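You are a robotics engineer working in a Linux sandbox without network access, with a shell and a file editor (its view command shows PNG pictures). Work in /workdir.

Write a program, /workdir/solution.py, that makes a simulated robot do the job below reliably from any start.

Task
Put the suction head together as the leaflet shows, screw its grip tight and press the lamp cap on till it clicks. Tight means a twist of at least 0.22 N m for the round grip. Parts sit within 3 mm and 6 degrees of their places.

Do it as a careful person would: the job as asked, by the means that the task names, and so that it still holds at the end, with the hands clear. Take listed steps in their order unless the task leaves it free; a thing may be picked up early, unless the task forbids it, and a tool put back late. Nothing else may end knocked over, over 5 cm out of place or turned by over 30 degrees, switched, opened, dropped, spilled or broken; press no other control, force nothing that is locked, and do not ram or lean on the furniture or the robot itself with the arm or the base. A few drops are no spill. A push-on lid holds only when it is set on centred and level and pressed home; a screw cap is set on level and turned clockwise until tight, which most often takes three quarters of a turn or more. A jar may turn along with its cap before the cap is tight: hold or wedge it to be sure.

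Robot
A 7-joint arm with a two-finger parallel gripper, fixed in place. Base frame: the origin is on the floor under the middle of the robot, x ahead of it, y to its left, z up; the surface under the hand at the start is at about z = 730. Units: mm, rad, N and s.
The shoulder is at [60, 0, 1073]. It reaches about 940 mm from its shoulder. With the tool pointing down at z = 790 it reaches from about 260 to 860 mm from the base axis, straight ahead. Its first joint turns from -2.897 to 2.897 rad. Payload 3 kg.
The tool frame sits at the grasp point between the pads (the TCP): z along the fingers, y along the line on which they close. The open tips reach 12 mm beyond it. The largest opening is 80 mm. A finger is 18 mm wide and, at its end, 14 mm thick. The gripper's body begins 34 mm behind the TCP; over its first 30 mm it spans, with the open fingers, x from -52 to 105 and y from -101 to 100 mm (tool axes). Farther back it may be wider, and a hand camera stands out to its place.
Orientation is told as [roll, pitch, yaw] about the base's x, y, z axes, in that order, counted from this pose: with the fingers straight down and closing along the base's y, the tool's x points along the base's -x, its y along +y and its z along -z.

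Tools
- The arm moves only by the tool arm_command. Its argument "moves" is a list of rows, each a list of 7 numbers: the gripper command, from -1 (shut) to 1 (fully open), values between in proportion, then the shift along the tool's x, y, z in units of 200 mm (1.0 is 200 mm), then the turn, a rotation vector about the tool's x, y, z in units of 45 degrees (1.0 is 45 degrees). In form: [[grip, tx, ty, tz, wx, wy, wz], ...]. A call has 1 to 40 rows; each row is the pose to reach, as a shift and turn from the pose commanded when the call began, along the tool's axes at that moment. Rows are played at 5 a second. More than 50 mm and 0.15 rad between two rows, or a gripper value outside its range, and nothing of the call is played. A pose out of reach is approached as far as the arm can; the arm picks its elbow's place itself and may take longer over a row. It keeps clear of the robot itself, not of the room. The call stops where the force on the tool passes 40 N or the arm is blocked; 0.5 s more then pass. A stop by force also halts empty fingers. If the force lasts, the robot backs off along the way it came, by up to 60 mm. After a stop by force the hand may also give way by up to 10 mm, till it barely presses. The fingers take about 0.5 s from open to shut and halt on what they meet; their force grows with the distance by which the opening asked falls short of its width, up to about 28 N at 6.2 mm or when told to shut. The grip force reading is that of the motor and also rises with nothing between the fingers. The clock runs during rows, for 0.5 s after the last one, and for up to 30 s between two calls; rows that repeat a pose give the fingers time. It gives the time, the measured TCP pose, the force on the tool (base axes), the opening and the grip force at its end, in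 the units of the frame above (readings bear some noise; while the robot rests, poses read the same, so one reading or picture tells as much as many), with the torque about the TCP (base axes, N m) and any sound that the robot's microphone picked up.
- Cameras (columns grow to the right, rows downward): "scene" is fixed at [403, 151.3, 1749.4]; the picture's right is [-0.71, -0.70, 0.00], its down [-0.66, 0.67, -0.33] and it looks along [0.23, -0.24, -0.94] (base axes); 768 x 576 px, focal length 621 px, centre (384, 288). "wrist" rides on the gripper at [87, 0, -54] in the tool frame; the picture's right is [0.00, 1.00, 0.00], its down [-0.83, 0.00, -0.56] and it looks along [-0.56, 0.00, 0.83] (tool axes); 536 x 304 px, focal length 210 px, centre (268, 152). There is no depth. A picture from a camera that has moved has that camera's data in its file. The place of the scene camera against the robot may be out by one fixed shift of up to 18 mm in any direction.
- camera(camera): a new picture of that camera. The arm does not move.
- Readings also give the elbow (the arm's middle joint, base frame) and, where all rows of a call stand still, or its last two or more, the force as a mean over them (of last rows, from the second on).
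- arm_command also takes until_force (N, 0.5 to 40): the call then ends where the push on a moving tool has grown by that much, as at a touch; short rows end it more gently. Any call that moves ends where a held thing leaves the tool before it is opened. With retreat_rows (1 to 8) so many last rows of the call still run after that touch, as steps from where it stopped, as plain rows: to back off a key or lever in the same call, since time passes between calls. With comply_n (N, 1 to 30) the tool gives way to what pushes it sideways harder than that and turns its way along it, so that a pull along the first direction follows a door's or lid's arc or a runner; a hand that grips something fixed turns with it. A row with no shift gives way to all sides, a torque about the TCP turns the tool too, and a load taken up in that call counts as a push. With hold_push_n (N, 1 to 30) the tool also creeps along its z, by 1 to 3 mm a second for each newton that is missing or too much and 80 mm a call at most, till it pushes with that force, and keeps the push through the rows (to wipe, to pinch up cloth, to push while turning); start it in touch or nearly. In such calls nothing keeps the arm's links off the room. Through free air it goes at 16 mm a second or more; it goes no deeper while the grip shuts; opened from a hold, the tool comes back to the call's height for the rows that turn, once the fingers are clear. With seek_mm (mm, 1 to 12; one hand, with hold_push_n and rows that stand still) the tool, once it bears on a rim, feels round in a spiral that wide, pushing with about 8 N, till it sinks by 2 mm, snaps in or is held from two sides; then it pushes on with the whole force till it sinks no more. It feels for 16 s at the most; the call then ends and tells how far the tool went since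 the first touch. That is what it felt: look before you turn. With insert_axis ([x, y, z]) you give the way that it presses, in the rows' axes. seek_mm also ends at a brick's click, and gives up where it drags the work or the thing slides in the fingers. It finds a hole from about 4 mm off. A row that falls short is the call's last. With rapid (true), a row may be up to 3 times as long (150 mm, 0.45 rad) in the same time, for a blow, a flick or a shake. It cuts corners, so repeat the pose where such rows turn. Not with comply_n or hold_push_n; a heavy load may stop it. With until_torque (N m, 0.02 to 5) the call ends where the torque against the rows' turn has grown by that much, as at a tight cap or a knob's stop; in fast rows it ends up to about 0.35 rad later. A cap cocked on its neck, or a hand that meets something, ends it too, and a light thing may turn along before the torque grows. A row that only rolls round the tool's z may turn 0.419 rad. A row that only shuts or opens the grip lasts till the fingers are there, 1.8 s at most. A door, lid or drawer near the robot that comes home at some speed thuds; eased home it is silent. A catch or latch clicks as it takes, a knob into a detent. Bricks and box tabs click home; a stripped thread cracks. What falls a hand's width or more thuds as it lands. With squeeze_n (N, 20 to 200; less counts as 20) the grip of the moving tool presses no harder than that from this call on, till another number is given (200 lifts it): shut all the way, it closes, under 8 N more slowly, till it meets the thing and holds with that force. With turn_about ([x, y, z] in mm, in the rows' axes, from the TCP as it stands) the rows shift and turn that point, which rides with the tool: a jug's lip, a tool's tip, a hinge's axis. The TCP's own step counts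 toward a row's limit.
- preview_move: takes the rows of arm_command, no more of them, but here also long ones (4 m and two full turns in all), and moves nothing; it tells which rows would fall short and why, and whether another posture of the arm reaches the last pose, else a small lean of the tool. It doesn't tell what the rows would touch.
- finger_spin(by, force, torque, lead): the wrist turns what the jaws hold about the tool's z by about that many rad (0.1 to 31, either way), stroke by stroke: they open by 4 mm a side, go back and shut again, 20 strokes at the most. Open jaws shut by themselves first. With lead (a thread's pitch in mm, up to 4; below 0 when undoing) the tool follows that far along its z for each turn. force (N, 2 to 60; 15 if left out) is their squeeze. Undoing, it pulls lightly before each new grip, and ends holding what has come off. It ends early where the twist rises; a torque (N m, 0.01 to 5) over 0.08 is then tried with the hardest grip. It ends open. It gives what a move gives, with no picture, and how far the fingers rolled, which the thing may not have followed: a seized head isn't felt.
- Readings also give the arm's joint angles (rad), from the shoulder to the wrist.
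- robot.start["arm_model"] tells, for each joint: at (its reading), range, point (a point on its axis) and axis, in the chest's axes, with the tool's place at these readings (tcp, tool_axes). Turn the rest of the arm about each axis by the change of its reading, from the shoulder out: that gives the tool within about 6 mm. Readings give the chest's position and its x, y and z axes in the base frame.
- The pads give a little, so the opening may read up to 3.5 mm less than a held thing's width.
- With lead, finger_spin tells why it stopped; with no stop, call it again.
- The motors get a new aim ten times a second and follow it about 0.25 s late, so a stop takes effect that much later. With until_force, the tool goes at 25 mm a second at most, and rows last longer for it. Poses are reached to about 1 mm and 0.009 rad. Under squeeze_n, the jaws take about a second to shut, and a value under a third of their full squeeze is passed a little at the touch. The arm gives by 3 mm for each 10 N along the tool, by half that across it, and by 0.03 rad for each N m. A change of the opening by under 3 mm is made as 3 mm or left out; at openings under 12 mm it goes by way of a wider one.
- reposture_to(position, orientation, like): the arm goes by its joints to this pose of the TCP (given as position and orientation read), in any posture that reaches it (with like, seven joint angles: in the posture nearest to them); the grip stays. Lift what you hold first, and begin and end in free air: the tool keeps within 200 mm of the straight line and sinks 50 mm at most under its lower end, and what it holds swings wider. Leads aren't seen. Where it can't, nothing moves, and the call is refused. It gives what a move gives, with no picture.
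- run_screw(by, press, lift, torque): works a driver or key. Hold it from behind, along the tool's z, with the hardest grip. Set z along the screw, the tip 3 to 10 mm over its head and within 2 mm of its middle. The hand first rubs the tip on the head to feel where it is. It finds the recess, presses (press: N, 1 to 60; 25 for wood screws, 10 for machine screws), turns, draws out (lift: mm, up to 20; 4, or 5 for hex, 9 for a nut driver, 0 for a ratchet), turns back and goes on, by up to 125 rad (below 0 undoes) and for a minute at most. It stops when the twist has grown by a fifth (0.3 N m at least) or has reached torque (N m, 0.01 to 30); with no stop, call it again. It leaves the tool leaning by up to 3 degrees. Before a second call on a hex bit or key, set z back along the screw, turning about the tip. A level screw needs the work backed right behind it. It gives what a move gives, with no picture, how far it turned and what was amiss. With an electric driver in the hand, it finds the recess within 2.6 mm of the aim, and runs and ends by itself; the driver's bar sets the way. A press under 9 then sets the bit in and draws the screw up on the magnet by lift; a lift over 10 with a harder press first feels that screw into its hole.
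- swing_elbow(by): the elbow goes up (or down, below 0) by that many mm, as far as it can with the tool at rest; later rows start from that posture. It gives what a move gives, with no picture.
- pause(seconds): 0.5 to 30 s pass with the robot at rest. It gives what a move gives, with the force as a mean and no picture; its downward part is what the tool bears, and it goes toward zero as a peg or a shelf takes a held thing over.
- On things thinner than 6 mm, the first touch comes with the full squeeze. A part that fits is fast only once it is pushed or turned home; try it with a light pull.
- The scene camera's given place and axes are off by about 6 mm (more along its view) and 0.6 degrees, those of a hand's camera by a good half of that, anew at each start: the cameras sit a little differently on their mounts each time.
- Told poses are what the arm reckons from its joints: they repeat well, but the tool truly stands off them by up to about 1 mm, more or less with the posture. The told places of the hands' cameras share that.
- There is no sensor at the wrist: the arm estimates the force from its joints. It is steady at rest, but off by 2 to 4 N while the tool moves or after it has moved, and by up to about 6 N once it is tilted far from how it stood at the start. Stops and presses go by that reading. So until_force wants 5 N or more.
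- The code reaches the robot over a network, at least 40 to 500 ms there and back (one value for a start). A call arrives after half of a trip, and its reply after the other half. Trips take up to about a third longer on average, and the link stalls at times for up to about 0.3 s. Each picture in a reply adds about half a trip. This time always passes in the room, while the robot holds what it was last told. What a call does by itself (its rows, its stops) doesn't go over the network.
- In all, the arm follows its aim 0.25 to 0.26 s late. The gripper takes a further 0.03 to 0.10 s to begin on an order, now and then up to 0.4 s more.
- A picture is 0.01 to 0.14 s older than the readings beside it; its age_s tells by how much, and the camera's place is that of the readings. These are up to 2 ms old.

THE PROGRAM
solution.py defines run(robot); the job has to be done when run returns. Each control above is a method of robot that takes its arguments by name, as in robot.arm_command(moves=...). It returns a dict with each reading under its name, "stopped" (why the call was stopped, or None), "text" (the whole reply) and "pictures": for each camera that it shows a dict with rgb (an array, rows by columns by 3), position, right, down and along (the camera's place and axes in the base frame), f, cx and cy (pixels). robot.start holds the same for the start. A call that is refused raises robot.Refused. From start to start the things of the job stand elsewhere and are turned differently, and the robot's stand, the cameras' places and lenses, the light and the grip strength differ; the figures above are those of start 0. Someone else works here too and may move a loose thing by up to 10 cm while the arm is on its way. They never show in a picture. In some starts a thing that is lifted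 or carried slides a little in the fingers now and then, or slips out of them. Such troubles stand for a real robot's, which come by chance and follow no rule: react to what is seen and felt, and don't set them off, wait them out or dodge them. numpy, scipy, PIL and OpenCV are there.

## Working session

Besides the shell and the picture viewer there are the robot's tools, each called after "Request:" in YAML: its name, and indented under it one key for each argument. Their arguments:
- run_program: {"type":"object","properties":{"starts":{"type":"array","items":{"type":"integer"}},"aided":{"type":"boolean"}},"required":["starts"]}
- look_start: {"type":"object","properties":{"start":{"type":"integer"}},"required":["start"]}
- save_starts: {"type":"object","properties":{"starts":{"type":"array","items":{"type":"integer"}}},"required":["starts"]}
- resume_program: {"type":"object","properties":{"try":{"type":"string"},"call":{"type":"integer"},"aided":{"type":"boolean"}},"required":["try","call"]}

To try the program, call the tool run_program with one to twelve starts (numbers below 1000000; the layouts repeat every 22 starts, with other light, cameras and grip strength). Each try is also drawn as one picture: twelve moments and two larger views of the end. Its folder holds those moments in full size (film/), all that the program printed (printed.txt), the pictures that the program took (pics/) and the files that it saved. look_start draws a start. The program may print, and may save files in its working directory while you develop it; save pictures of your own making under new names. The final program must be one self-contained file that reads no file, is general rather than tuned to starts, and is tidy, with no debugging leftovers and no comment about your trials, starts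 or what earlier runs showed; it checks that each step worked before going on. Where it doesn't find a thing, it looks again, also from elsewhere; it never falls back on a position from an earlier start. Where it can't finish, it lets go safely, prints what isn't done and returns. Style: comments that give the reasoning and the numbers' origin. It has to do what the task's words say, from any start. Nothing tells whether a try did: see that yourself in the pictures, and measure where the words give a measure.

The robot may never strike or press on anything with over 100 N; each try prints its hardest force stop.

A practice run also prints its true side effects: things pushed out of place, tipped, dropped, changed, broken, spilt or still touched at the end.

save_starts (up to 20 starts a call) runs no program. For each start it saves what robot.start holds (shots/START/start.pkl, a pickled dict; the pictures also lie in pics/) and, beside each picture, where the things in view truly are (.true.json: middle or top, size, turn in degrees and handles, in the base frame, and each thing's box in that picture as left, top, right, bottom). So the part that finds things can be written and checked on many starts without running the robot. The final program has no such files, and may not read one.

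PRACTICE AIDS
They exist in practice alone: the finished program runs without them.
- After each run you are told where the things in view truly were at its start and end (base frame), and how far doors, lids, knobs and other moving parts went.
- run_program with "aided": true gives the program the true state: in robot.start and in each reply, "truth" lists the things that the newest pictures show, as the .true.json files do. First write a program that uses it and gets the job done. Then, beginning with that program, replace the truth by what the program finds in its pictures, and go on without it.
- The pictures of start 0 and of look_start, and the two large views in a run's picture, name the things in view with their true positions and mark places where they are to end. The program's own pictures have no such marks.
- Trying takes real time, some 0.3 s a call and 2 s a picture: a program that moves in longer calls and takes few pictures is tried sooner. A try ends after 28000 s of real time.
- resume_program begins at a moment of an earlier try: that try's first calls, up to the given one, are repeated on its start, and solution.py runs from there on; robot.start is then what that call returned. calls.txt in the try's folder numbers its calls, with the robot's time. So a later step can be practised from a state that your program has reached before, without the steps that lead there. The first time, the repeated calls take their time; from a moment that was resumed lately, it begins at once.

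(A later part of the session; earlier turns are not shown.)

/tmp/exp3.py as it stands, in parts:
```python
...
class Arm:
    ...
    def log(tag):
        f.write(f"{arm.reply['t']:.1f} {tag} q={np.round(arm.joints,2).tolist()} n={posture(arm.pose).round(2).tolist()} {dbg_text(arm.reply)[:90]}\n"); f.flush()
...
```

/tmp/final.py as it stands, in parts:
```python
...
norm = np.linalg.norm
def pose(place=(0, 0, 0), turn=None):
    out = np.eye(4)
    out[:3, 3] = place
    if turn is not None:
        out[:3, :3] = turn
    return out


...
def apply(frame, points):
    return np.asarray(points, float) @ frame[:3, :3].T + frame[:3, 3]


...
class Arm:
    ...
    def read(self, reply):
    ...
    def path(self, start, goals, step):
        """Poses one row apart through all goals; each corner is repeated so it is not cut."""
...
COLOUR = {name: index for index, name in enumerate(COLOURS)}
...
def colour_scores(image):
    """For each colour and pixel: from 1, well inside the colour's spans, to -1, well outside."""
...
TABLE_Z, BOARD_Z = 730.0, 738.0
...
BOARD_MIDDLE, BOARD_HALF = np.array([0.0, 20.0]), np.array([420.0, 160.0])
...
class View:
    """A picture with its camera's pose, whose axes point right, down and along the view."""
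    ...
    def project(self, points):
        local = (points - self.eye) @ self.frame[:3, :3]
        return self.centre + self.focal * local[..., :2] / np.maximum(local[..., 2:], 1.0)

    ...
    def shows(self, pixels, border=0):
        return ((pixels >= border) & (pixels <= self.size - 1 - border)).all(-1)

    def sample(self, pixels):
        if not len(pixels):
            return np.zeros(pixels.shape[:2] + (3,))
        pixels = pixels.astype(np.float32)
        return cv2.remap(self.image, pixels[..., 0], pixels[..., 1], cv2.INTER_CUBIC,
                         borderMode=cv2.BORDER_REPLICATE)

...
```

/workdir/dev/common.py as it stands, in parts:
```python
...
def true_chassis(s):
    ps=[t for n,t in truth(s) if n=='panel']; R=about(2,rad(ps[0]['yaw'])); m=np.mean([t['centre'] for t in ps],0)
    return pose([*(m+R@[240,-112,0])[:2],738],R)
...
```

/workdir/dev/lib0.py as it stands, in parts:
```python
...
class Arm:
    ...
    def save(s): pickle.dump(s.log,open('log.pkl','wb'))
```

View /workdir/runs/032_start201/film.png

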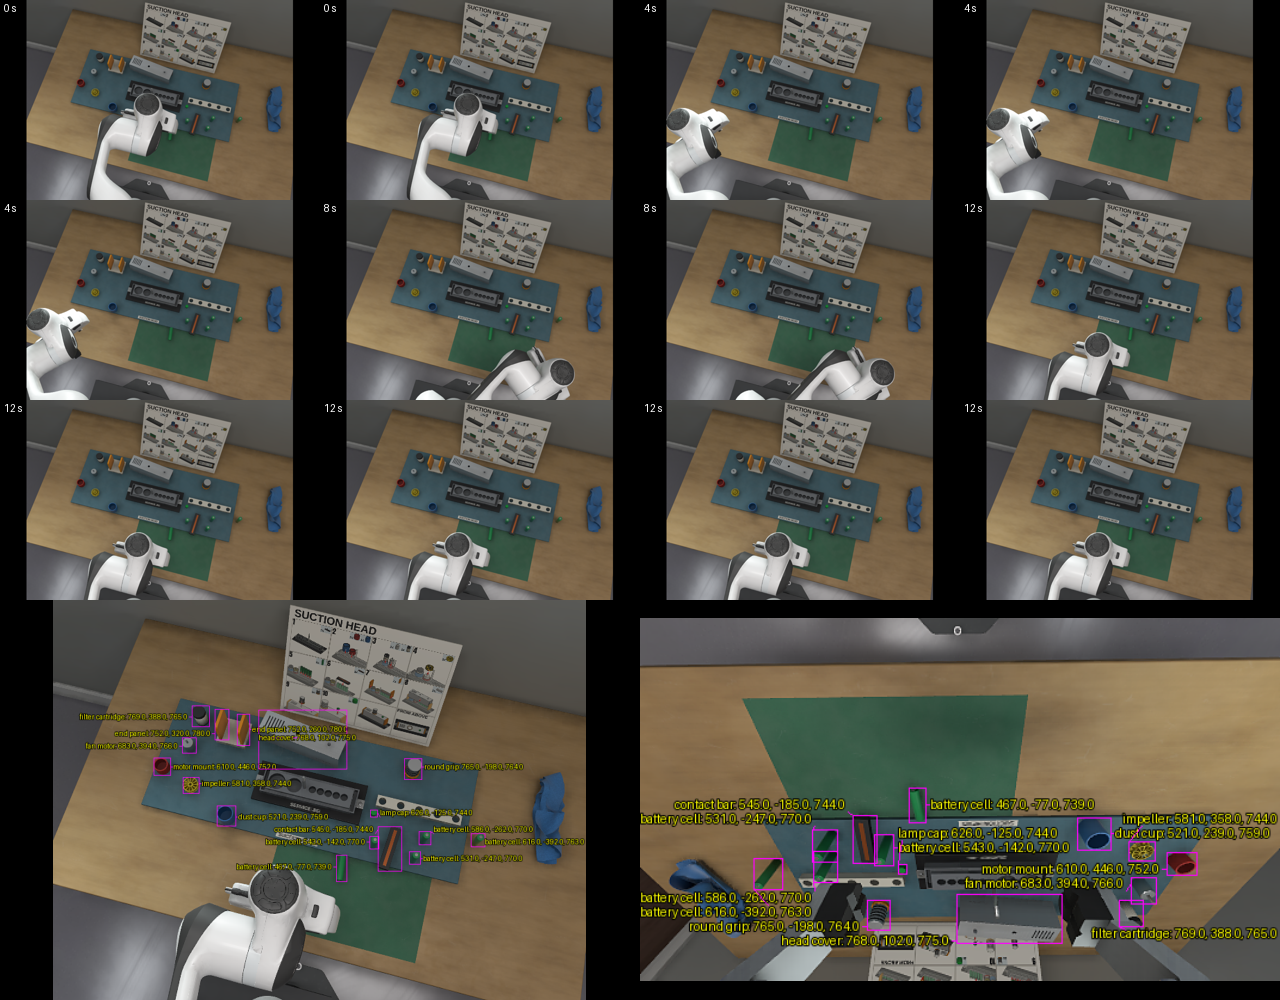

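```bash
cd /workdir && grep -n "def find_board" -A70 src/*.py | cut -d- -f3- ; grep -n "def white_balance" -A25 src/*.py | cut -d- -f3-; cat dev/load.py; ls dev shots | head -100
```

```text
src/50_find.py:256:def find_board(picture):
    """The board's pose in the scene camera's picture, good to 30 mm, or None."""
    axes = np.stack([picture['right'], picture['down'], picture['along']], 1)
    view = View(picture, pose(picture['position'], axes))
    xs, ys = np.meshgrid(np.arange(-200, 1200, 4.0), np.arange(-1000, 1200, 4.0))   # a map, in 4 mm cells
    pixels = view.project(np.stack([xs, ys, 0 * xs + BOARD_Z], -1))
    teal = (colour_scores(view.sample(pixels))[COLOUR['board']] > -0.2) & view.shows(pixels)
    teal = cv2.morphologyEx(teal.astype(np.uint8), cv2.MORPH_OPEN, np.ones((5, 5)))
    _, labels, stats, _ = cv2.connectedComponentsWithStats(teal)
    teal = (teal > 0) & (stats[labels, cv2.CC_STAT_AREA] > 300)     # the arm may cut it in pieces
    if not teal.any():
        return None
    middle, size, angle = cv2.minAreaRect(np.stack([xs[teal], ys[teal]], 1).astype(np.float32))
    turn = about(2, rad(angle + 90 * (size[0] < size[1])))
    if turn[:2, 1] @ middle < 0:                # its y axis points away from the robot
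        turn = turn @ about(2, np.pi)
    dbg('board', middle, size, angle)
    whole = np.abs(np.sort(size)[::-1] - 2 * BOARD_HALF).max() < 100
    return pose([*middle, BOARD_Z], turn) @ pose([*-BOARD_MIDDLE, 0]) if whole else None


def white_balance(image):
    """The gains that bring the board in this picture to BOARD_RGB."""
    return BOARD_RGB / np.median(image[colour_scores(image)[COLOUR['board']] > -0.5], 0)


def calibrate(chassis, views):
    """Finds the chassis and the hand camera's pose in the tool frame together, from several sides."""
    # Each view by itself sees the chassis shifted by the mount's error, which turns with the hand.
    rough = Evidence(views, []).settle(chassis, (15, 15, 0, 0, 0, 1), rounds=6, count=80)
    alone = [fit_edges(rough, [view], [], (6, 6, 4, 0, 0, 1), wide=14).frame for view in views]
    rows = np.vstack([np.hstack([np.eye(3), -view.frame[:3, :3]]) for view in views])
    seen = np.concatenate([frame[:3, 3] for frame in alone]) - np.tile([0, 0, BOARD_Z], len(views))
    step = np.linalg.solve(rows.T @ rows + np.diag([0, 0, 10, 0.01, 0.01, 0.01]), rows.T @ seen)
    chassis.frame = pose(step[:3] + BOARD_Z * UP, alone[0][:3, :3])
    return adjust(chassis, views, inverse(views[0].hand.frame) @ views[0].frame @ pose(step[3:]))


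def adjust(chassis, views, mount):
    """Moves the chassis and the camera's mount together till the edges fit in all views.

    The tool truly stands up to 1 mm off its told pose, so each view may also shift a little.
    """
    errors = np.zeros((len(views), 3))
    # How firmly each unknown is held: the chassis's shift and turn (it is level), the mount's
    # shift and turn, and the views' errors.
    firmness = np.r_[[1e-3] * 3, 1e9, 1e9, 1, [1e-2] * 3, [1e3] * 3, [30] * errors.size]
    for search in (3, 3, 3, 2, 2, 1.5, 1.5):
        normal, right = np.diag(firmness), -firmness * np.r_[np.zeros(12), errors.ravel()]
        for view, error, which in zip(views, errors, np.eye(len(views))):
            view.frame = shifted(view.hand.frame @ mount, error)
            match = EdgeMatch(view, chassis, [], search)
            own = -match.rows(view.eye) @ np.kron(np.eye(2), view.frame[:3, :3])
            rows = np.hstack([match.rows(chassis.middle), own, np.kron(which, -match.slope)])
            weighted = rows.T * match.weights(0.7 * search)
            normal, right = normal + weighted @ rows, right + weighted @ match.offset
        step = np.linalg.solve(normal, right)
        chassis.frame = nudged(chassis.frame, step[:6], chassis.middle)
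        mount = mount @ pose(step[6:9], rotation(step[9:12]))
        errors += step[12:].reshape(-1, 3)
    for view, error in zip(views, errors):
        view.frame = shifted(view.hand.frame @ mount, error)
    return mount
src/50_find.py:277:def white_balance(image):
    """The gains that bring the board in this picture to BOARD_RGB."""
    return BOARD_RGB / np.median(image[colour_scores(image)[COLOUR['board']] > -0.5], 0)


def calibrate(chassis, views):
    """Finds the chassis and the hand camera's pose in the tool frame together, from several sides."""
    # Each view by itself sees the chassis shifted by the mount's error, which turns with the hand.
    rough = Evidence(views, []).settle(chassis, (15, 15, 0, 0, 0, 1), rounds=6, count=80)
    alone = [fit_edges(rough, [view], [], (6, 6, 4, 0, 0, 1), wide=14).frame for view in views]
    rows = np.vstack([np.hstack([np.eye(3), -view.frame[:3, :3]]) for view in views])
    seen = np.concatenate([frame[:3, 3] for frame in alone]) - np.tile([0, 0, BOARD_Z], len(views))
    step = np.linalg.solve(rows.T @ rows + np.diag([0, 0, 10, 0.01, 0.01, 0.01]), rows.T @ seen)
    chassis.frame = pose(step[:3] + BOARD_Z * UP, alone[0][:3, :3])
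    return adjust(chassis, views, inverse(views[0].hand.frame) @ views[0].frame @ pose(step[3:]))


def adjust(chassis, views, mount):
    """Moves the chassis and the camera's mount together till the edges fit in all views.

    The tool truly stands up to 1 mm off its told pose, so each view may also shift a little.
    """
    errors = np.zeros((len(views), 3))
    # How firmly each unknown is held: the chassis's shift and turn (it is level), the mount's
    # shift and turn, and the views' errors.
    firmness = np.r_[[1e-3] * 3, 1e9, 1e9, 1, [1e-2] * 3, [1e3] * 3, [30] * errors.size]
import glob as _g
for f in sorted(_g.glob('/workdir/src/[0-9]*.py'))+['/workdir/dev/common.py']: exec(compile(open(f).read(),f,'exec'))
dev:
build.sh
cal.pkl
col.pkl
collect_old.py
common.py
ed.py
final.py
fitjig.py
hand.py
lg.sh
lib0.py
load.py
mont.py
ov.py
par.sh
plans.py
resume.py
rsum.sh
sum.sh
t_cal.py
t_cal2.py
t_cal3.py
t_cal4.py
t_cal5.py
t_cal6.py
t_col.py
t_depth.py
t_dims.py
t_dims2.py
t_find.py
t_fix.py
t_h3.py
t_h4.py
t_held.py
t_leaf.py
t_map.py
t_marks.py
t_plan.py
t_rand.py
t_refind.py
t_shove.py
t_shove2.py
t_shove3.py
t_sim.py
t_slide.py
t_slide2.py
t_snap.py
t_survey.py
t_why.py
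tri.py

shots:
0
1
10
11
12
13
14
15
16
17
18
19
2
20
21
22
23
24
25
26
27
28
29
3
30
31
32
33
34
35
36
37
38
39
4
5
6
7
8
9
```

```bash
cd /workdir && cat dev/common.py | head -70; cat runs/032_start201/pics/003_scene.json; cat > dev/t_board.py <<'EOF'
exec(open('/workdir/dev/load.py').read())
import json, sys
from PIL import Image
def pic(path):
    d=json.load(open(path+'.json')); d['rgb']=np.array(Image.open(path+'.png').convert('RGB')); return d
outs=[]
for n in ('000','003','006','009'):
    picture=pic('runs/032_start201/pics/%s_scene'%n)
    print(picture.keys())
    axes = np.stack([picture['right'], picture['down'], picture['along']], 1)
    view = View(picture, pose(picture['position'], axes))
    xs, ys = np.meshgrid(np.arange(-200, 1200, 4.0), np.arange(-1000, 1200, 4.0))
    pixels = view.project(np.stack([xs, ys, 0 * xs + BOARD_Z], -1))
    im=view.sample(pixels)
    teal = (colour_scores(im)[COLOUR['board']] > -0.2) & view.shows(pixels)
    teal = cv2.morphologyEx(teal.astype(np.uint8), cv2.MORPH_OPEN, np.ones((5, 5)))
    _, labels, stats, _ = cv2.connectedComponentsWithStats(teal)
    print(stats[stats[:,4]>100])
    o=np.clip(im*1.5,0,255).astype(np.uint8); o[teal>0]=(255,0,255)
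    outs.append(o)
Image.fromarray(np.hstack(outs)).save('/tmp/board.png')
EOF
python3 dev/t_board.py
```

```text
import glob,json,pickle,re,os,time
from PIL import Image
NAMES={'dust cup':'cup','filter cartridge':'filter','motor mount':'mount','fan motor':'motor','impeller':'impeller','battery cell':'cell','contact bar':'bar','end panel':'panel','head cover':'cover','round grip':'grip','lamp cap':'cap'}
NOMINAL=pose([87,0,-54],np.array([[0,1,0],[-.827,0,-.5622],[-.5622,0,.827]]).T)
def load_pics(run):
    out=[]
    for f in sorted(glob.glob(f'{run}/pics/*_wrist.json'))[1:]:
        c={k:(np.array(v) if isinstance(v,list) else v) for k,v in json.load(open(f)).items()}; c['rgb']=np.array(Image.open(f[:-4]+'png').convert('RGB')); out.append(c)
    return out
def mkview(c,mount=np.eye(4),width=80,gain=1.):
    v=View(c,mount,gain=gain); v.hand=Thing(fingers(width),v.told@inverse(NOMINAL)); return v
def truth(s):
    th={}
    for k in (s%22,s%22+22):
        for cam in ('scene','wrist'):
            f=f'/workdir/shots/{k}/pics/000_{cam}.true.json'
            if os.path.exists(f):
                for t in json.load(open(f))['things']:
                    if t['name'] in NAMES and not any(n==NAMES[t['name']] and norm(np.subtract(c,t['centre']))<5 for n,c in th): th[NAMES[t['name']],tuple(t['centre'])]=t
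    return [(k[0],t) for k,t in th.items()]
def true_chassis(s):
    ps=[t for n,t in truth(s) if n=='panel']; R=about(2,rad(ps[0]['yaw'])); m=np.mean([t['centre'] for t in ps],0)
    return pose([*(m+R@[240,-112,0])[:2],738],R)
def draw(view,things,others=(),sc=2,col=(0,255,255)):
    im=cv2.resize(np.clip(view.image*1.4,0,255).astype(np.uint8)[...,::-1],None,fx=sc,fy=sc,interpolation=cv2.INTER_CUBIC)
    for t in things:
        m=EdgeMatch(view,t,[o for o in others if o is not t],1.5)
        for u,w in zip(view.project(m.points),m.weights(1.2)): cv2.circle(im,(int((u[0]+.5)*sc),int((u[1]+.5)*sc)),1 if sc>2 else 0,col if w>.3 else (0,0,255),-1)
    return im
def tile(ims,nc,f='/workdir/pics/v.png'):
    ims=list(ims)
    while len(ims)%nc: ims.append(ims[0]*0)
    cv2.imwrite(f,np.vstack([np.hstack(ims[i:i+nc]) for i in range(0,len(ims),nc)]))
np.set_printoptions(suppress=True,linewidth=200)

def board_gain(c):
    v=View(c); m=colour_scores(v.image)[COLOUR['board']]>-.5
    return BOARD_RGB/np.median(v.image[m],0)

def load_run(run):
    """records of a dev run: each with .view, .things, .held"""
    recs=pickle.load(open(f'/workdir/runs/{run}/views.pkl','rb')); pics={}
    for f in sorted(glob.glob(f'/workdir/runs/{run}/pics/*_wrist.json'))[1:]:
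        c=json.load(open(f)); pics.setdefault(tuple(c['position']),[]).append((f,c))
    for r in recs:
        f,c=pics[tuple(np.round(r['key'],1).tolist())].pop(0); r['file']=f[:-4]+'png'; r['c']=c
    return recs
def shape_of(k):
    return SHAPES.get(k) or dict({n:s for n,(s,_) in FIXTURES.items()},leaflet=LEAFLET[0],foot=WEDGE,wedge=WEDGE)[k]
def unpack(l): return [Thing(shape_of(k),f,k) for k,f in l]
def rview(r):
    c=dict(r['c']); c['rgb']=np.array(Image.open(r['file']).convert('RGB'))
    return View(c,r['tool']@r['mount'],Thing(fingers(max(r['width'],0)),r['tool']),r['gain'])
{"position": [206.3, -89.7, 2107.1], "right": [0.2474, -0.9689, 0.0], "down": [-0.9248, -0.2361, -0.2984], "along": [0.2892, 0.0738, -0.9544], "f": 791.3, "cx": 384.0, "cy": 288.0, "age_s": 0.024}dict_keys(['position', 'right', 'down', 'along', 'f', 'cx', 'cy', 'age_s', 'rgb'])
[[     0      0    350    550 157234]
 [   231     93    119    388  20697]
 [    54    152    166    217  12766]
 [   234    247     25     60   1054]]
dict_keys(['position', 'right', 'down', 'along', 'f', 'cx', 'cy', 'age_s', 'rgb'])
[[     0      0    350    550 157819]
 [   226     93    124    388  20718]
 [    49    152    117    262  11422]
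 [   200    225     19     45    460]
 [   231    247     28     60   1084]
 [   205    255      6     18    108]
 [   205    274     14     15    150]]
dict_keys(['position', 'right', 'down', 'along', 'f', 'cx', 'cy', 'age_s', 'rgb'])
[[     0      0    350    550 158633]
 [   234     93    116    388  20675]
 [    54    121    109    246  10733]
 [   198    225     24     49    663]
 [   233    247     26     60   1068]]
dict_keys(['position', 'right', 'down', 'along', 'f', 'cx', 'cy', 'age_s', 'rgb'])
[[     0      0    350    550 159856]
 [   233     93    117    388  20633]
 [    54    152    105    219   9340]
 [   238    194     12     10    101]
 [   196    225     17     18    163]
 [   201    234     20     42    404]
 [   231    247     28     60   1103]]
```

View /tmp/board.png

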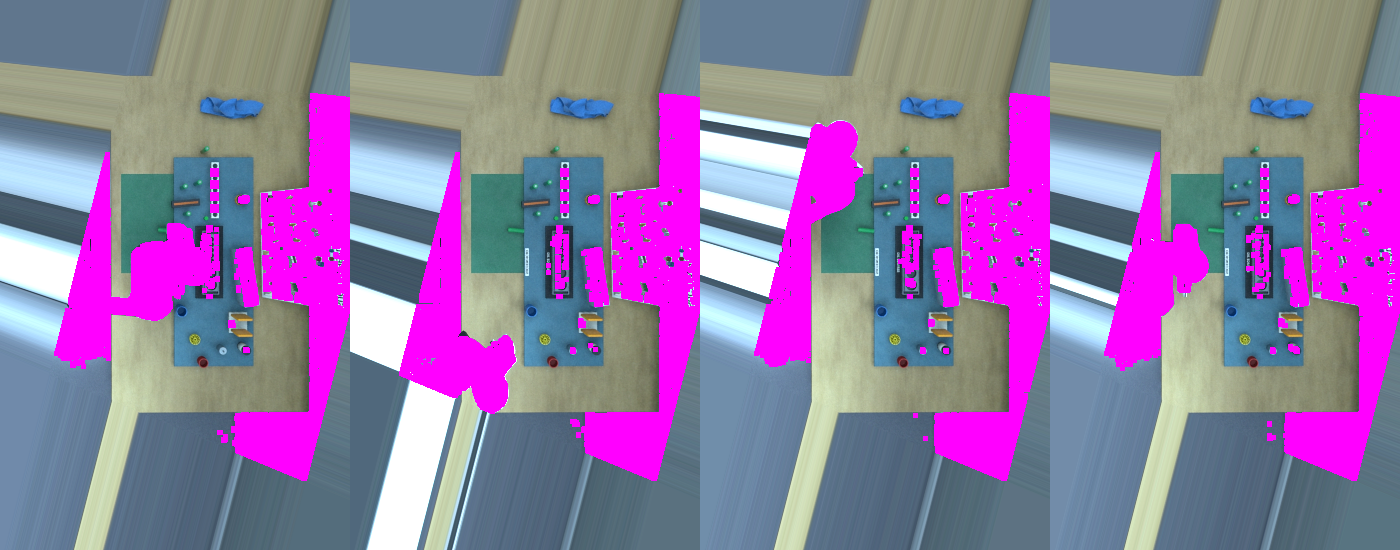

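```bash
cd /workdir && grep -n "class View" -A55 src/*.py | cut -d- -f3- ; grep -n "gain" src/*.py; sed -n 1,40p src/70_shop.py
```

```text
src/40_fit.py:7:class View:
    """A picture with its camera's pose, whose axes point right, down and along the view."""

    def __init__(self, picture, frame, hand=None, gain=1.0):
        self.frame = frame
        self.focal = picture['f']
        self.centre = np.array([picture['cx'], picture['cy']]) - 0.5    # counted from a pixel's middle
        self.image = cv2.GaussianBlur((picture['rgb'] * gain).astype(np.float32), (0, 0), 0.7)
        self.size = np.array(self.image.shape[1::-1])
        self.hand = hand                        # the fingers, which show in the hand camera

    def colours(self):
        return colour_scores(self.image)

    @property
    def eye(self):
        return self.frame[:3, 3]

    def project(self, points):
        local = (points - self.eye) @ self.frame[:3, :3]
        return self.centre + self.focal * local[..., :2] / np.maximum(local[..., 2:], 1.0)

    def rays(self, pixels):
        flat = (pixels - self.centre) / self.focal
        return np.concatenate([flat, np.ones_like(flat[..., :1])], -1) @ self.frame[:3, :3].T

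    def shows(self, pixels, border=0):
        return ((pixels >= border) & (pixels <= self.size - 1 - border)).all(-1)

    def sample(self, pixels):
        if not len(pixels):
            return np.zeros(pixels.shape[:2] + (3,))
        pixels = pixels.astype(np.float32)
        return cv2.remap(self.image, pixels[..., 0], pixels[..., 1], cv2.INTER_CUBIC,
                         borderMode=cv2.BORDER_REPLICATE)

    def sees(self, points, things):
        """Which points are in the picture, and neither behind a thing nor behind the fingers."""
        seen = self.shows(self.project(points), 3)
        seen[seen] = ~hidden(self.eye, points[seen], [*things, self.hand] if self.hand else things)
        return seen

    def shows_well(self, thing, others):
        """Whether most of a thing shows, and near enough for a pixel to be under 1.6 mm."""
        corners = apply(thing.frame, thing.shape.corners)
        return norm(thing.middle - self.eye) < 330 and self.sees(corners, others).mean() > 0.75


class Edges:
    """The picture's nearest clear edges at some pixels, looked for across the given directions."""

    def __init__(self, view, pixels, along, search):
        self.along, self.across = along, along[:, ::-1] * [1, -1]
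        # The change of colour over one pixel, in quarter-pixel steps across each edge.
        steps = np.arange(-search - 0.75, search + 0.76, 0.25)
src/20_arm.py:139:        With the upper arm upright, the first and third joints can be turned against each other
src/35_models.py:57:# the near edge, to which a part can roll, then the board again from other sides.
src/40_fit.py:10:    def __init__(self, picture, frame, hand=None, gain=1.0):
src/40_fit.py:14:        self.image = cv2.GaussianBlur((picture['rgb'] * gain).astype(np.float32), (0, 0), 0.7)
src/40_fit.py:115:        """Some fade against a new background, but a swivel takes all those far from the pads."""
src/50_find.py:200:    Edges that are there count for a pose and missing ones against it; colours count a little.
src/50_find.py:278:    """The gains that bring the board in this picture to BOARD_RGB."""
src/70_shop.py:14:        self.mount, self.gain = CAMERA, 1.0     # the hand camera's true pose, and its colour cast
src/70_shop.py:83:        return View(picture, self.arm.pose @ self.mount, jaws, self.gain)
src/70_shop.py:131:            self.gain = self.gain * balance
src/70_shop.py:218:        """The jig is loose on the board, so it is measured again and what it bears goes with it.
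src/80_job.py:212:            # A grasp that has led to trouble is not the first choice again.
src/80_job.py:244:            least = 0.35 if self.tried else 0.45            # on a first doubt, better look again
src/95_dev.py:31:    _D['views'].append(dict(t=j.arm.reply['t'], tool=j.arm.pose.copy(), width=j.arm.width, mount=j.mount, gain=j.gain, things=pack(j.things()), held=pack(j.carried()), key=picture['position']))
src/95_dev.py:45:    _D['snaps'][n] = dict(mount=j.mount, gain=j.gain, bench=j.bench.frame, fixtures=pack(j.bench.fixtures + j.bench.leaflet), chassis=j.chassis.frame.copy(), loose=pack(j.loose),
src/95_dev.py:50:    j.mount, j.gain, j.bench, j.chassis = s['mount'], s['gain'], Bench(s['bench']), Thing(SHAPES['chassis'], s['chassis'], 'chassis')


# ----------------------------------------------------------------------------------------------
# Keeping track of the things on the bench, and moving the hand over them
# ----------------------------------------------------------------------------------------------

def without(things, *but):
    return [thing for thing in things if not any(thing is other for other in but)]


class Station:
    def __init__(self, robot):
        self.arm = Arm(robot)
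        self.mount, self.gain = CAMERA, 1.0     # the hand camera's true pose, and its colour cast
        self.bench = self.chassis = None
        self.loose, self.built = [], {}         # parts on the bench; parts in place, by their step
        self.done = []                          # the steps whose parts were seen to be in place
        self.held = None                        # the part in the jaws, posed in the tool frame
        self.last_left = np.zeros(3)            # where a part was last set down or lost

    # What is where

    def things(self, *but):
        every = [*self.bench.leaflet, *self.bench.fixtures, self.chassis, *self.built.values(), *self.loose]
        return without(every, *but)

    def room(self, *but):
        return Room(self.bench, self.things(*but))

    def carried(self, tool=None):
        """The held part in the base frame, as a list of one or none."""
        tool = self.arm.pose if tool is None else tool
        return [self.held.at(tool @ self.held.frame)] if self.held else []

    def missing(self):
        have = [thing.kind for thing in [*self.loose, *self.built.values(), *self.carried()]]
        return [kind for kind, (count, _) in KIT.items() for _ in range(count - have.count(kind))]

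    # Moving
```

View /workdir/runs/032_start201/pics/003_scene.png

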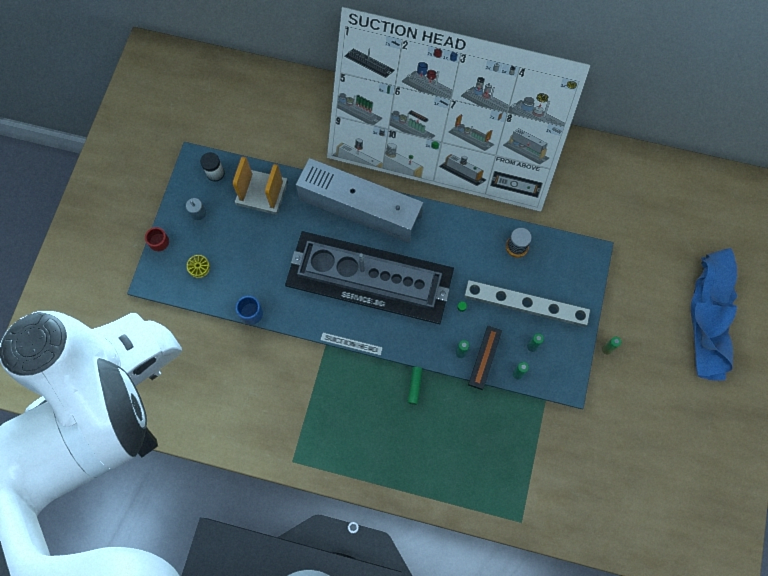

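```bash
cd /workdir && ls runs | wc -l; cat > dev/t_cast.py <<'EOF'
exec(open('/workdir/dev/load.py').read())
def pic(path):
    d=json.load(open(path+'.json')); d['rgb']=np.array(Image.open(path+'.png').convert('RGB')); return d
seen={}
for d in sorted(glob.glob('runs/*_start*'))+sorted(glob.glob('shots/*')):
    m=re.search(r'(\d+)$',d); s=int(m.group(1))
    if s in seen or not os.path.exists(d+'/pics/000_scene.png'): continue
    seen[s]=d
pickle.dump(seen,open('/tmp/seen.pkl','wb'))
rows=[]
for s,d in sorted(seen.items()):
    row=[s]
    fr=true_chassis(s)
    g=np.stack(np.meshgrid(np.linspace(-1,1,40)*(BOARD_HALF[0]-15)+BOARD_MIDDLE[0],np.linspace(-1,1,20)*(BOARD_HALF[1]-15)+BOARD_MIDDLE[1],[0]),-1).reshape(-1,3)
    pts=apply(fr,g)
    for cam in ('scene','wrist'):
        p=pic(d+'/pics/000_'+cam)
        v=View(p,pose(p['position'],np.stack([p['right'],p['down'],p['along']],1)))
        px=v.project(pts); ok=v.shows(px)
        c=v.sample(px[ok][None])[0] if ok.any() else np.ones((1,3))
        L=np.log(c+5); a=np.stack([L[:,1]-L[:,0],L[:,2]-L[:,1]],1)
        dens=(norm(a[:,None]-a[None],axis=-1)<.04).sum(1); k=norm(a-a[dens.argmax()],axis=1)<.04
        row+=[*np.median(a[k],0),np.median(c[k].mean(1)),k.mean()]
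    rows.append(row)
rows=np.array(rows); np.save('/tmp/cast.npy',rows)
print(len(rows))
for c in (1,2,3,5,6,7): print(c,np.percentile(rows[:,c],[0,2,10,50,90,98,100]).round(3))
print(rows[np.argsort(-rows[:,1])[:6]].round(2)); print(rows[np.argsort(rows[:,1])[:6]].round(2))
print(rows[np.argsort(-rows[:,5])[:6]].round(2)); print(rows[np.argsort(rows[:,5])[:6]].round(2))
EOF
python3 dev/t_cast.py
```

```text
166
143
1 [0.22  0.234 0.255 0.289 0.319 0.343 0.51 ]
2 [0.009 0.015 0.039 0.064 0.094 0.119 0.211]
3 [57.596 60.633 67.048 74.7   83.399 88.494 94.19 ]
5 [0.188 0.236 0.265 0.296 0.332 0.365 0.446]
6 [-0.021  0.012  0.041  0.064  0.098  0.129  0.179]
7 [ 50.739  64.194  70.621  80.284  90.551  97.468 106.085]
[[201.     0.51   0.21  75.11   0.53   0.45   0.16  84.33   0.52]
 [ 87.     0.37   0.09  68.2    0.42   0.36   0.13  75.72   0.5 ]
 [ 37.     0.35   0.08  78.3    0.61   0.33   0.07  82.11   0.51]
 [ 34.     0.34   0.07  83.88   0.5    0.31   0.07  86.13   0.52]
 [131.     0.34   0.13  77.58   0.61   0.33   0.11  76.66   0.54]
 [144.     0.34   0.1   64.97   0.57   0.28   0.06  85.28   0.58]]
[[207.     0.22   0.03  73.99   0.57   0.28   0.06  73.83   0.58]
 [ 64.     0.23   0.01  81.03   0.47   0.29   0.05  81.09   0.52]
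 [ 20.     0.23   0.02  74.85   0.57   0.27   0.03  80.28   0.44]
 [ 93.     0.23   0.03  66.95   0.55   0.26   0.04  77.49   0.51]
 [ 84.     0.23   0.04  84.97   0.6    0.31   0.09  84.03   0.53]
 [ 68.     0.24   0.03  57.6    0.59   0.24   0.03  83.38   0.51]]
[[201.     0.51   0.21  75.11   0.53   0.45   0.16  84.33   0.52]
 [145.     0.28   0.08  88.88   0.55   0.39   0.12  81.59   0.5 ]
 [119.     0.27   0.05  79.32   0.56   0.38   0.11  70.14   0.54]
 [124.     0.25   0.04  76.11   0.61   0.36   0.09  71.76   0.5 ]
 [ 87.     0.37   0.09  68.2    0.42   0.36   0.13  75.72   0.5 ]
 [  7.     0.29   0.09  79.89   0.61   0.35   0.1   87.05   0.54]]
[[ 28.     0.29   0.05  70.96   0.58   0.19  -0.01  50.74   0.49]
 [103.     0.3    0.06  73.65   0.59   0.2    0.01  65.99   0.5 ]
 [ 61.     0.29   0.06  71.79   0.56   0.22   0.02  71.03   0.45]
 [ 68.     0.24   0.03  57.6    0.59   0.24   0.03  83.38   0.51]
 [135.     0.28   0.08  82.01   0.62   0.24   0.04  74.31   0.44]
 [115.     0.26   0.06  70.61   0.59   0.24   0.01  70.29   0.59]]
```

Request:
save_starts:
  starts: [300,301,302,303,304,305,306,307,308,309,310,311,312,313,314,315,316,317,318,319]

```text
shots/300: start.pkl, pics/000_scene.true.json, pics/000_wrist.true.json
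shots/301: start.pkl, pics/000_scene.true.json, pics/000_wrist.true.json
shots/302: start.pkl, pics/000_scene.true.json, pics/000_wrist.true.json
shots/303: start.pkl, pics/000_scene.true.json, pics/000_wrist.true.json
shots/304: start.pkl, pics/000_scene.true.json, pics/000_wrist.true.json
shots/305: start.pkl, pics/000_scene.true.json, pics/000_wrist.true.json
shots/306: start.pkl, pics/000_scene.true.json, pics/000_wrist.true.json
shots/307: start.pkl, pics/000_scene.true.json, pics/000_wrist.true.json
shots/308: start.pkl, pics/000_scene.true.json, pics/000_wrist.true.json
shots/309: start.pkl, pics/000_scene.true.json, pics/000_wrist.true.json
shots/310: start.pkl, pics/000_scene.true.json, pics/000_wrist.true.json
shots/311: start.pkl, pics/000_scene.true.json, pics/000_wrist.true.json
shots/312: start.pkl, pics/000_scene.true.json, pics/000_wrist.true.json
shots/313: start.pkl, pics/000_scene.true.json, pics/000_wrist.true.json
shots/314: start.pkl, pics/000_scene.true.json, pics/000_wrist.true.json
shots/315: start.pkl, pics/000_scene.true.json, pics/000_wrist.true.json
shots/316: start.pkl, pics/000_scene.true.json, pics/000_wrist.true.json
shots/317: start.pkl, pics/000_scene.true.json, pics/000_wrist.true.json
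shots/318: start.pkl, pics/000_scene.true.json, pics/000_wrist.true.json
shots/319: start.pkl, pics/000_scene.true.json, pics/000_wrist.true.json
```

```bash
cd /workdir; cat runs/032_start210/printed.txt; grep -n -i "stop" runs/032_start210/calls.txt | cut -c1-160 | head -60; head -5 runs/032_start210/calls.txt
```

```text
1 1.0 s arm_command
2 1.1 s preview_move
3 4.1 s arm_command
4 5.2 s pause
5 5.3 s camera
```

Request:
save_starts:
  starts: [320,321,322,323,324,325,326,327,328,329,330,331,332,333,334,335,336,337,338,339]

```text
shots/320: start.pkl, pics/000_scene.true.json, pics/000_wrist.true.json
shots/321: start.pkl, pics/000_scene.true.json, pics/000_wrist.true.json
shots/322: start.pkl, pics/000_scene.true.json, pics/000_wrist.true.json
shots/323: start.pkl, pics/000_scene.true.json, pics/000_wrist.true.json
shots/324: start.pkl, pics/000_scene.true.json, pics/000_wrist.true.json
shots/325: start.pkl, pics/000_scene.true.json, pics/000_wrist.true.json
shots/326: start.pkl, pics/000_scene.true.json, pics/000_wrist.true.json
shots/327: start.pkl, pics/000_scene.true.json, pics/000_wrist.true.json
shots/328: start.pkl, pics/000_scene.true.json, pics/000_wrist.true.json
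shots/329: start.pkl, pics/000_scene.true.json, pics/000_wrist.true.json
shots/330: start.pkl, pics/000_scene.true.json, pics/000_wrist.true.json
shots/331: start.pkl, pics/000_scene.true.json, pics/000_wrist.true.json
shots/332: start.pkl, pics/000_scene.true.json, pics/000_wrist.true.json
shots/333: start.pkl, pics/000_scene.true.json, pics/000_wrist.true.json
shots/334: start.pkl, pics/000_scene.true.json, pics/000_wrist.true.json
shots/335: start.pkl, pics/000_scene.true.json, pics/000_wrist.true.json
shots/336: start.pkl, pics/000_scene.true.json, pics/000_wrist.true.json
shots/337: start.pkl, pics/000_scene.true.json, pics/000_wrist.true.json
shots/338: start.pkl, pics/000_scene.true.json, pics/000_wrist.true.json
shots/339: start.pkl, pics/000_scene.true.json, pics/000_wrist.true.json
```

Request:
save_starts:
  starts: [340,341,342,343,344,345,346,347,348,349,350,351,352,353,354,355,356,357,358,359]

```text
shots/340: start.pkl, pics/000_scene.true.json, pics/000_wrist.true.json
shots/341: start.pkl, pics/000_scene.true.json, pics/000_wrist.true.json
shots/342: start.pkl, pics/000_scene.true.json, pics/000_wrist.true.json
shots/343: start.pkl, pics/000_scene.true.json, pics/000_wrist.true.json
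shots/344: start.pkl, pics/000_scene.true.json, pics/000_wrist.true.json
shots/345: start.pkl, pics/000_scene.true.json, pics/000_wrist.true.json
shots/346: start.pkl, pics/000_scene.true.json, pics/000_wrist.true.json
shots/347: start.pkl, pics/000_scene.true.json, pics/000_wrist.true.json
shots/348: start.pkl, pics/000_scene.true.json, pics/000_wrist.true.json
shots/349: start.pkl, pics/000_scene.true.json, pics/000_wrist.true.json
shots/350: start.pkl, pics/000_scene.true.json, pics/000_wrist.true.json
shots/351: start.pkl, pics/000_scene.true.json, pics/000_wrist.true.json
shots/352: start.pkl, pics/000_scene.true.json, pics/000_wrist.true.json
shots/353: start.pkl, pics/000_scene.true.json, pics/000_wrist.true.json
shots/354: start.pkl, pics/000_scene.true.json, pics/000_wrist.true.json
shots/355: start.pkl, pics/000_scene.true.json, pics/000_wrist.true.json
shots/356: start.pkl, pics/000_scene.true.json, pics/000_wrist.true.json
shots/357: start.pkl, pics/000_scene.true.json, pics/000_wrist.true.json
shots/358: start.pkl, pics/000_scene.true.json, pics/000_wrist.true.json
shots/359: start.pkl, pics/000_scene.true.json, pics/000_wrist.true.json
```

Request:
save_starts:
  starts: [360,361,362,363,364,365,366,367,368,369,370,371,372,373,374,375,376,377,378,379]

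```text
shots/360: start.pkl, pics/000_scene.true.json, pics/000_wrist.true.json
shots/361: start.pkl, pics/000_scene.true.json, pics/000_wrist.true.json
shots/362: start.pkl, pics/000_scene.true.json, pics/000_wrist.true.json
shots/363: start.pkl, pics/000_scene.true.json, pics/000_wrist.true.json
shots/364: start.pkl, pics/000_scene.true.json, pics/000_wrist.true.json
shots/365: start.pkl, pics/000_scene.true.json, pics/000_wrist.true.json
shots/366: start.pkl, pics/000_scene.true.json, pics/000_wrist.true.json
shots/367: start.pkl, pics/000_scene.true.json, pics/000_wrist.true.json
shots/368: start.pkl, pics/000_scene.true.json, pics/000_wrist.true.json
shots/369: start.pkl, pics/000_scene.true.json, pics/000_wrist.true.json
shots/370: start.pkl, pics/000_scene.true.json, pics/000_wrist.true.json
shots/371: start.pkl, pics/000_scene.true.json, pics/000_wrist.true.json
shots/372: start.pkl, pics/000_scene.true.json, pics/000_wrist.true.json
shots/373: start.pkl, pics/000_scene.true.json, pics/000_wrist.true.json
shots/374: start.pkl, pics/000_scene.true.json, pics/000_wrist.true.json
shots/375: start.pkl, pics/000_scene.true.json, pics/000_wrist.true.json
shots/376: start.pkl, pics/000_scene.true.json, pics/000_wrist.true.json
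shots/377: start.pkl, pics/000_scene.true.json, pics/000_wrist.true.json
shots/378: start.pkl, pics/000_scene.true.json, pics/000_wrist.true.json
shots/379: start.pkl, pics/000_scene.true.json, pics/000_wrist.true.json
```

Request:
save_starts:
  starts: [380,381,382,383,384,385,386,387,388,389,390,391,392,393,394,395,396,397,398,399]

```text
shots/380: start.pkl, pics/000_scene.true.json, pics/000_wrist.true.json
shots/381: start.pkl, pics/000_scene.true.json, pics/000_wrist.true.json
shots/382: start.pkl, pics/000_scene.true.json, pics/000_wrist.true.json
shots/383: start.pkl, pics/000_scene.true.json, pics/000_wrist.true.json
shots/384: start.pkl, pics/000_scene.true.json, pics/000_wrist.true.json
shots/385: start.pkl, pics/000_scene.true.json, pics/000_wrist.true.json
shots/386: start.pkl, pics/000_scene.true.json, pics/000_wrist.true.json
shots/387: start.pkl, pics/000_scene.true.json, pics/000_wrist.true.json
shots/388: start.pkl, pics/000_scene.true.json, pics/000_wrist.true.json
shots/389: start.pkl, pics/000_scene.true.json, pics/000_wrist.true.json
shots/390: start.pkl, pics/000_scene.true.json, pics/000_wrist.true.json
shots/391: start.pkl, pics/000_scene.true.json, pics/000_wrist.true.json
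shots/392: start.pkl, pics/000_scene.true.json, pics/000_wrist.true.json
shots/393: start.pkl, pics/000_scene.true.json, pics/000_wrist.true.json
shots/394: start.pkl, pics/000_scene.true.json, pics/000_wrist.true.json
shots/395: start.pkl, pics/000_scene.true.json, pics/000_wrist.true.json
shots/396: start.pkl, pics/000_scene.true.json, pics/000_wrist.true.json
shots/397: start.pkl, pics/000_scene.true.json, pics/000_wrist.true.json
shots/398: start.pkl, pics/000_scene.true.json, pics/000_wrist.true.json
shots/399: start.pkl, pics/000_scene.true.json, pics/000_wrist.true.json
```

```bash
cd /workdir; python3 dev/t_cast.py; nproc
```

```text
243
1 [0.205 0.23  0.252 0.286 0.318 0.342 0.51 ]
2 [0.009 0.017 0.035 0.064 0.094 0.118 0.211]
3 [ 57.596  61.106  67.276  74.741  83.198  88.914 105.153]
5 [0.188 0.238 0.263 0.296 0.329 0.351 0.446]
6 [-0.021  0.01   0.037  0.064  0.098  0.118  0.179]
7 [ 50.739  63.646  70.639  80.478  90.894  99.517 107.656]
[[201.     0.51   0.21  75.11   0.53   0.45   0.16  84.33   0.52]
 [ 87.     0.37   0.09  68.2    0.42   0.36   0.13  75.72   0.5 ]
 [398.     0.36   0.12  92.56   0.64   0.3    0.04  80.44   0.52]
 [ 37.     0.35   0.08  78.3    0.61   0.33   0.07  82.11   0.51]
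 [ 34.     0.34   0.07  83.88   0.5    0.31   0.07  86.13   0.52]
 [131.     0.34   0.13  77.58   0.61   0.33   0.11  76.66   0.54]]
[[342.     0.21   0.06  69.29   0.47   0.33   0.1   70.83   0.51]
 [207.     0.22   0.03  73.99   0.57   0.28   0.06  73.83   0.58]
 [302.     0.22   0.04  72.03   0.56   0.3    0.09  94.52   0.51]
 [368.     0.23   0.04  81.25   0.48   0.28   0.06  92.     0.53]
 [316.     0.23   0.03  75.67   0.6    0.3    0.08  79.37   0.53]
 [ 64.     0.23   0.01  81.03   0.47   0.29   0.05  81.09   0.52]]
[[201.     0.51   0.21  75.11   0.53   0.45   0.16  84.33   0.52]
 [145.     0.28   0.08  88.88   0.55   0.39   0.12  81.59   0.5 ]
 [119.     0.27   0.05  79.32   0.56   0.38   0.11  70.14   0.54]
 [124.     0.25   0.04  76.11   0.61   0.36   0.09  71.76   0.5 ]
 [ 87.     0.37   0.09  68.2    0.42   0.36   0.13  75.72   0.5 ]
 [315.     0.3    0.08  71.28   0.62   0.35   0.11  73.54   0.51]]
[[ 28.     0.29   0.05  70.96   0.58   0.19  -0.01  50.74   0.49]
 [103.     0.3    0.06  73.65   0.59   0.2    0.01  65.99   0.5 ]
 [325.     0.29   0.1   73.37   0.5    0.22   0.05  94.02   0.53]
 [ 61.     0.29   0.06  71.79   0.56   0.22   0.02  71.03   0.45]
 [381.     0.26   0.04  78.32   0.58   0.24   0.06  90.22   0.49]
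 [366.     0.24   0.05  73.99   0.61   0.24   0.04  81.32   0.48]]
2
```

View /workdir/runs/032_start210/film.png

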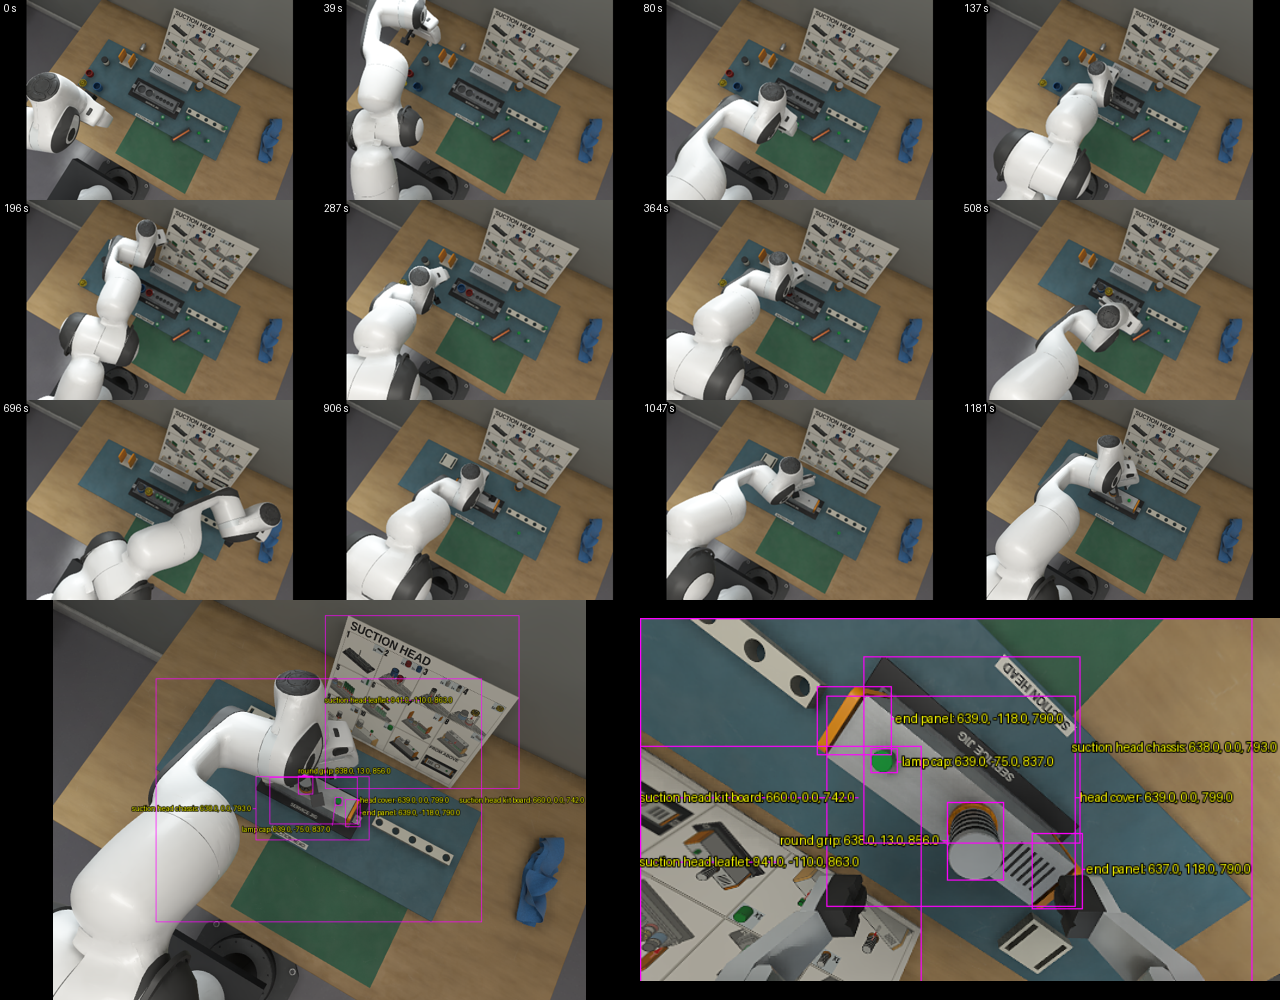

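```bash
cd /workdir && cat dev/ed.py; grep -n "BOARD_HALF\|BOARD_MIDDLE" src/*.py; grep -n "class Bench" -A40 src/*.py | cut -d- -f3- | head -70; grep -n "def hidden" -A14 src/*.py | cut -d- -f3-; cat dev/build.sh
```

```text
def sub(f,a,b,n=1):
    f='/workdir/src/'+f; s=open(f).read(); assert a in s,(f,a); open(f,'w').write(s.replace(a,b) if n==0 else s.replace(a,b,n))
def between(f,a,b,new):
    f='/workdir/src/'+f; s=open(f).read(); i=s.index(a); j=s.index(b,i) if b else len(s); open(f,'w').write(s[:i]+new+s[j:])
src/35_models.py:48:BOARD_MIDDLE, BOARD_HALF = np.array([0.0, 20.0]), np.array([420.0, 160.0])
src/50_find.py:92:        top = Box(*(BOARD_MIDDLE + [[-1], [1]] * BOARD_HALF).T, (0, 0), 'board')
src/50_find.py:108:        return (np.abs(self.local(points)[..., :2] - BOARD_MIDDLE) - BOARD_HALF).max(-1)
src/50_find.py:273:    whole = np.abs(np.sort(size)[::-1] - 2 * BOARD_HALF).max() < 100
src/50_find.py:274:    return pose([*middle, BOARD_Z], turn) @ pose([*-BOARD_MIDDLE, 0]) if whole else None
src/50_find.py:85:class Bench:
    """The board with its fixtures, and the table under it."""

    def __init__(self, frame):
        self.frame = frame
        self.fixtures = [Thing(shape, frame @ place, kind) for kind, (shape, place) in FIXTURES.items()]
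        self.leaflet = []                       # the sheet and its wedge, once they are found
        top = Box(*(BOARD_MIDDLE + [[-1], [1]] * BOARD_HALF).T, (0, 0), 'board')
        self.rim = apply(frame, np.vstack([points for points, _ in top.edges(UP, 3)]))

    def add_leaflet(self, views):
        shape, place = LEAFLET
        slides = np.array([self.frame @ pose([u, LEAFLET_Y, TABLE_Z - BOARD_Z]) @ place
                           for u in range(-200, 300, 4)])
        rough = Thing(shape, slides[Evidence(views, []).score(shape, slides)[0].argmax()], 'leaflet')
        leaflet = fit_edges(rough, views, [], (5, 4, 0, 0, 0, 1), self.frame[:3, :3], wide=6)
        dbg('leaflet', inverse(self.frame) @ leaflet.frame @ inverse(place), agreement(leaflet, views, []))
        self.leaflet = [leaflet, Thing(WEDGE, leaflet.frame @ inverse(place), 'wedge')]

    def local(self, points):
        return apply(inverse(self.frame), points)

    def beyond_board(self, points):
        return (np.abs(self.local(points)[..., :2] - BOARD_MIDDLE) - BOARD_HALF).max(-1)

    def floor(self, points):
        return self.frame[2, 3] + np.where(self.beyond_board(points) > 0, TABLE_Z - BOARD_Z, 0)

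    def within(self, points):
        flat = self.local(points)[..., :2]
        return ((flat > WORK_LOW) & (flat < WORK_HIGH)).all(-1)

    def resting(self, thing):
        """The thing laid flat on the side that is most nearly down, on the board or the table."""
        turn = thing.frame[:3, :3]
        up = thing.shape.resting_up(turn[2])
        flat = thing.at(nudged(thing.frame, np.r_[0, 0, 0, swing(turn @ up, UP)], thing.middle))
        return flat.at(shifted(flat.frame, (self.floor(flat.middle) - flat.bottom) * UP))


def guesses(shape, colour, side, evidence, bench, aloft, count=6000):
src/30_shapes.py:233:def hidden(eye, points, things):
    """Which points lie behind one of the things, as seen from the eye."""
    out = np.zeros(len(points), bool)
    rays = unit(points - eye)
    for thing in things:
        if (norm(np.cross(rays, thing.middle - eye), axis=1) < thing.shape.reach).any():
            back = inverse(thing.frame)
            out |= thing.shape.hides(apply(back, eye), apply(back, points))
    return out
cd /workdir; cat src/[0-9]*.py > solution.py; python3 -c "import ast;ast.parse(open('solution.py').read())"; python3 -m pyflakes solution.py 2>/dev/null | head
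```

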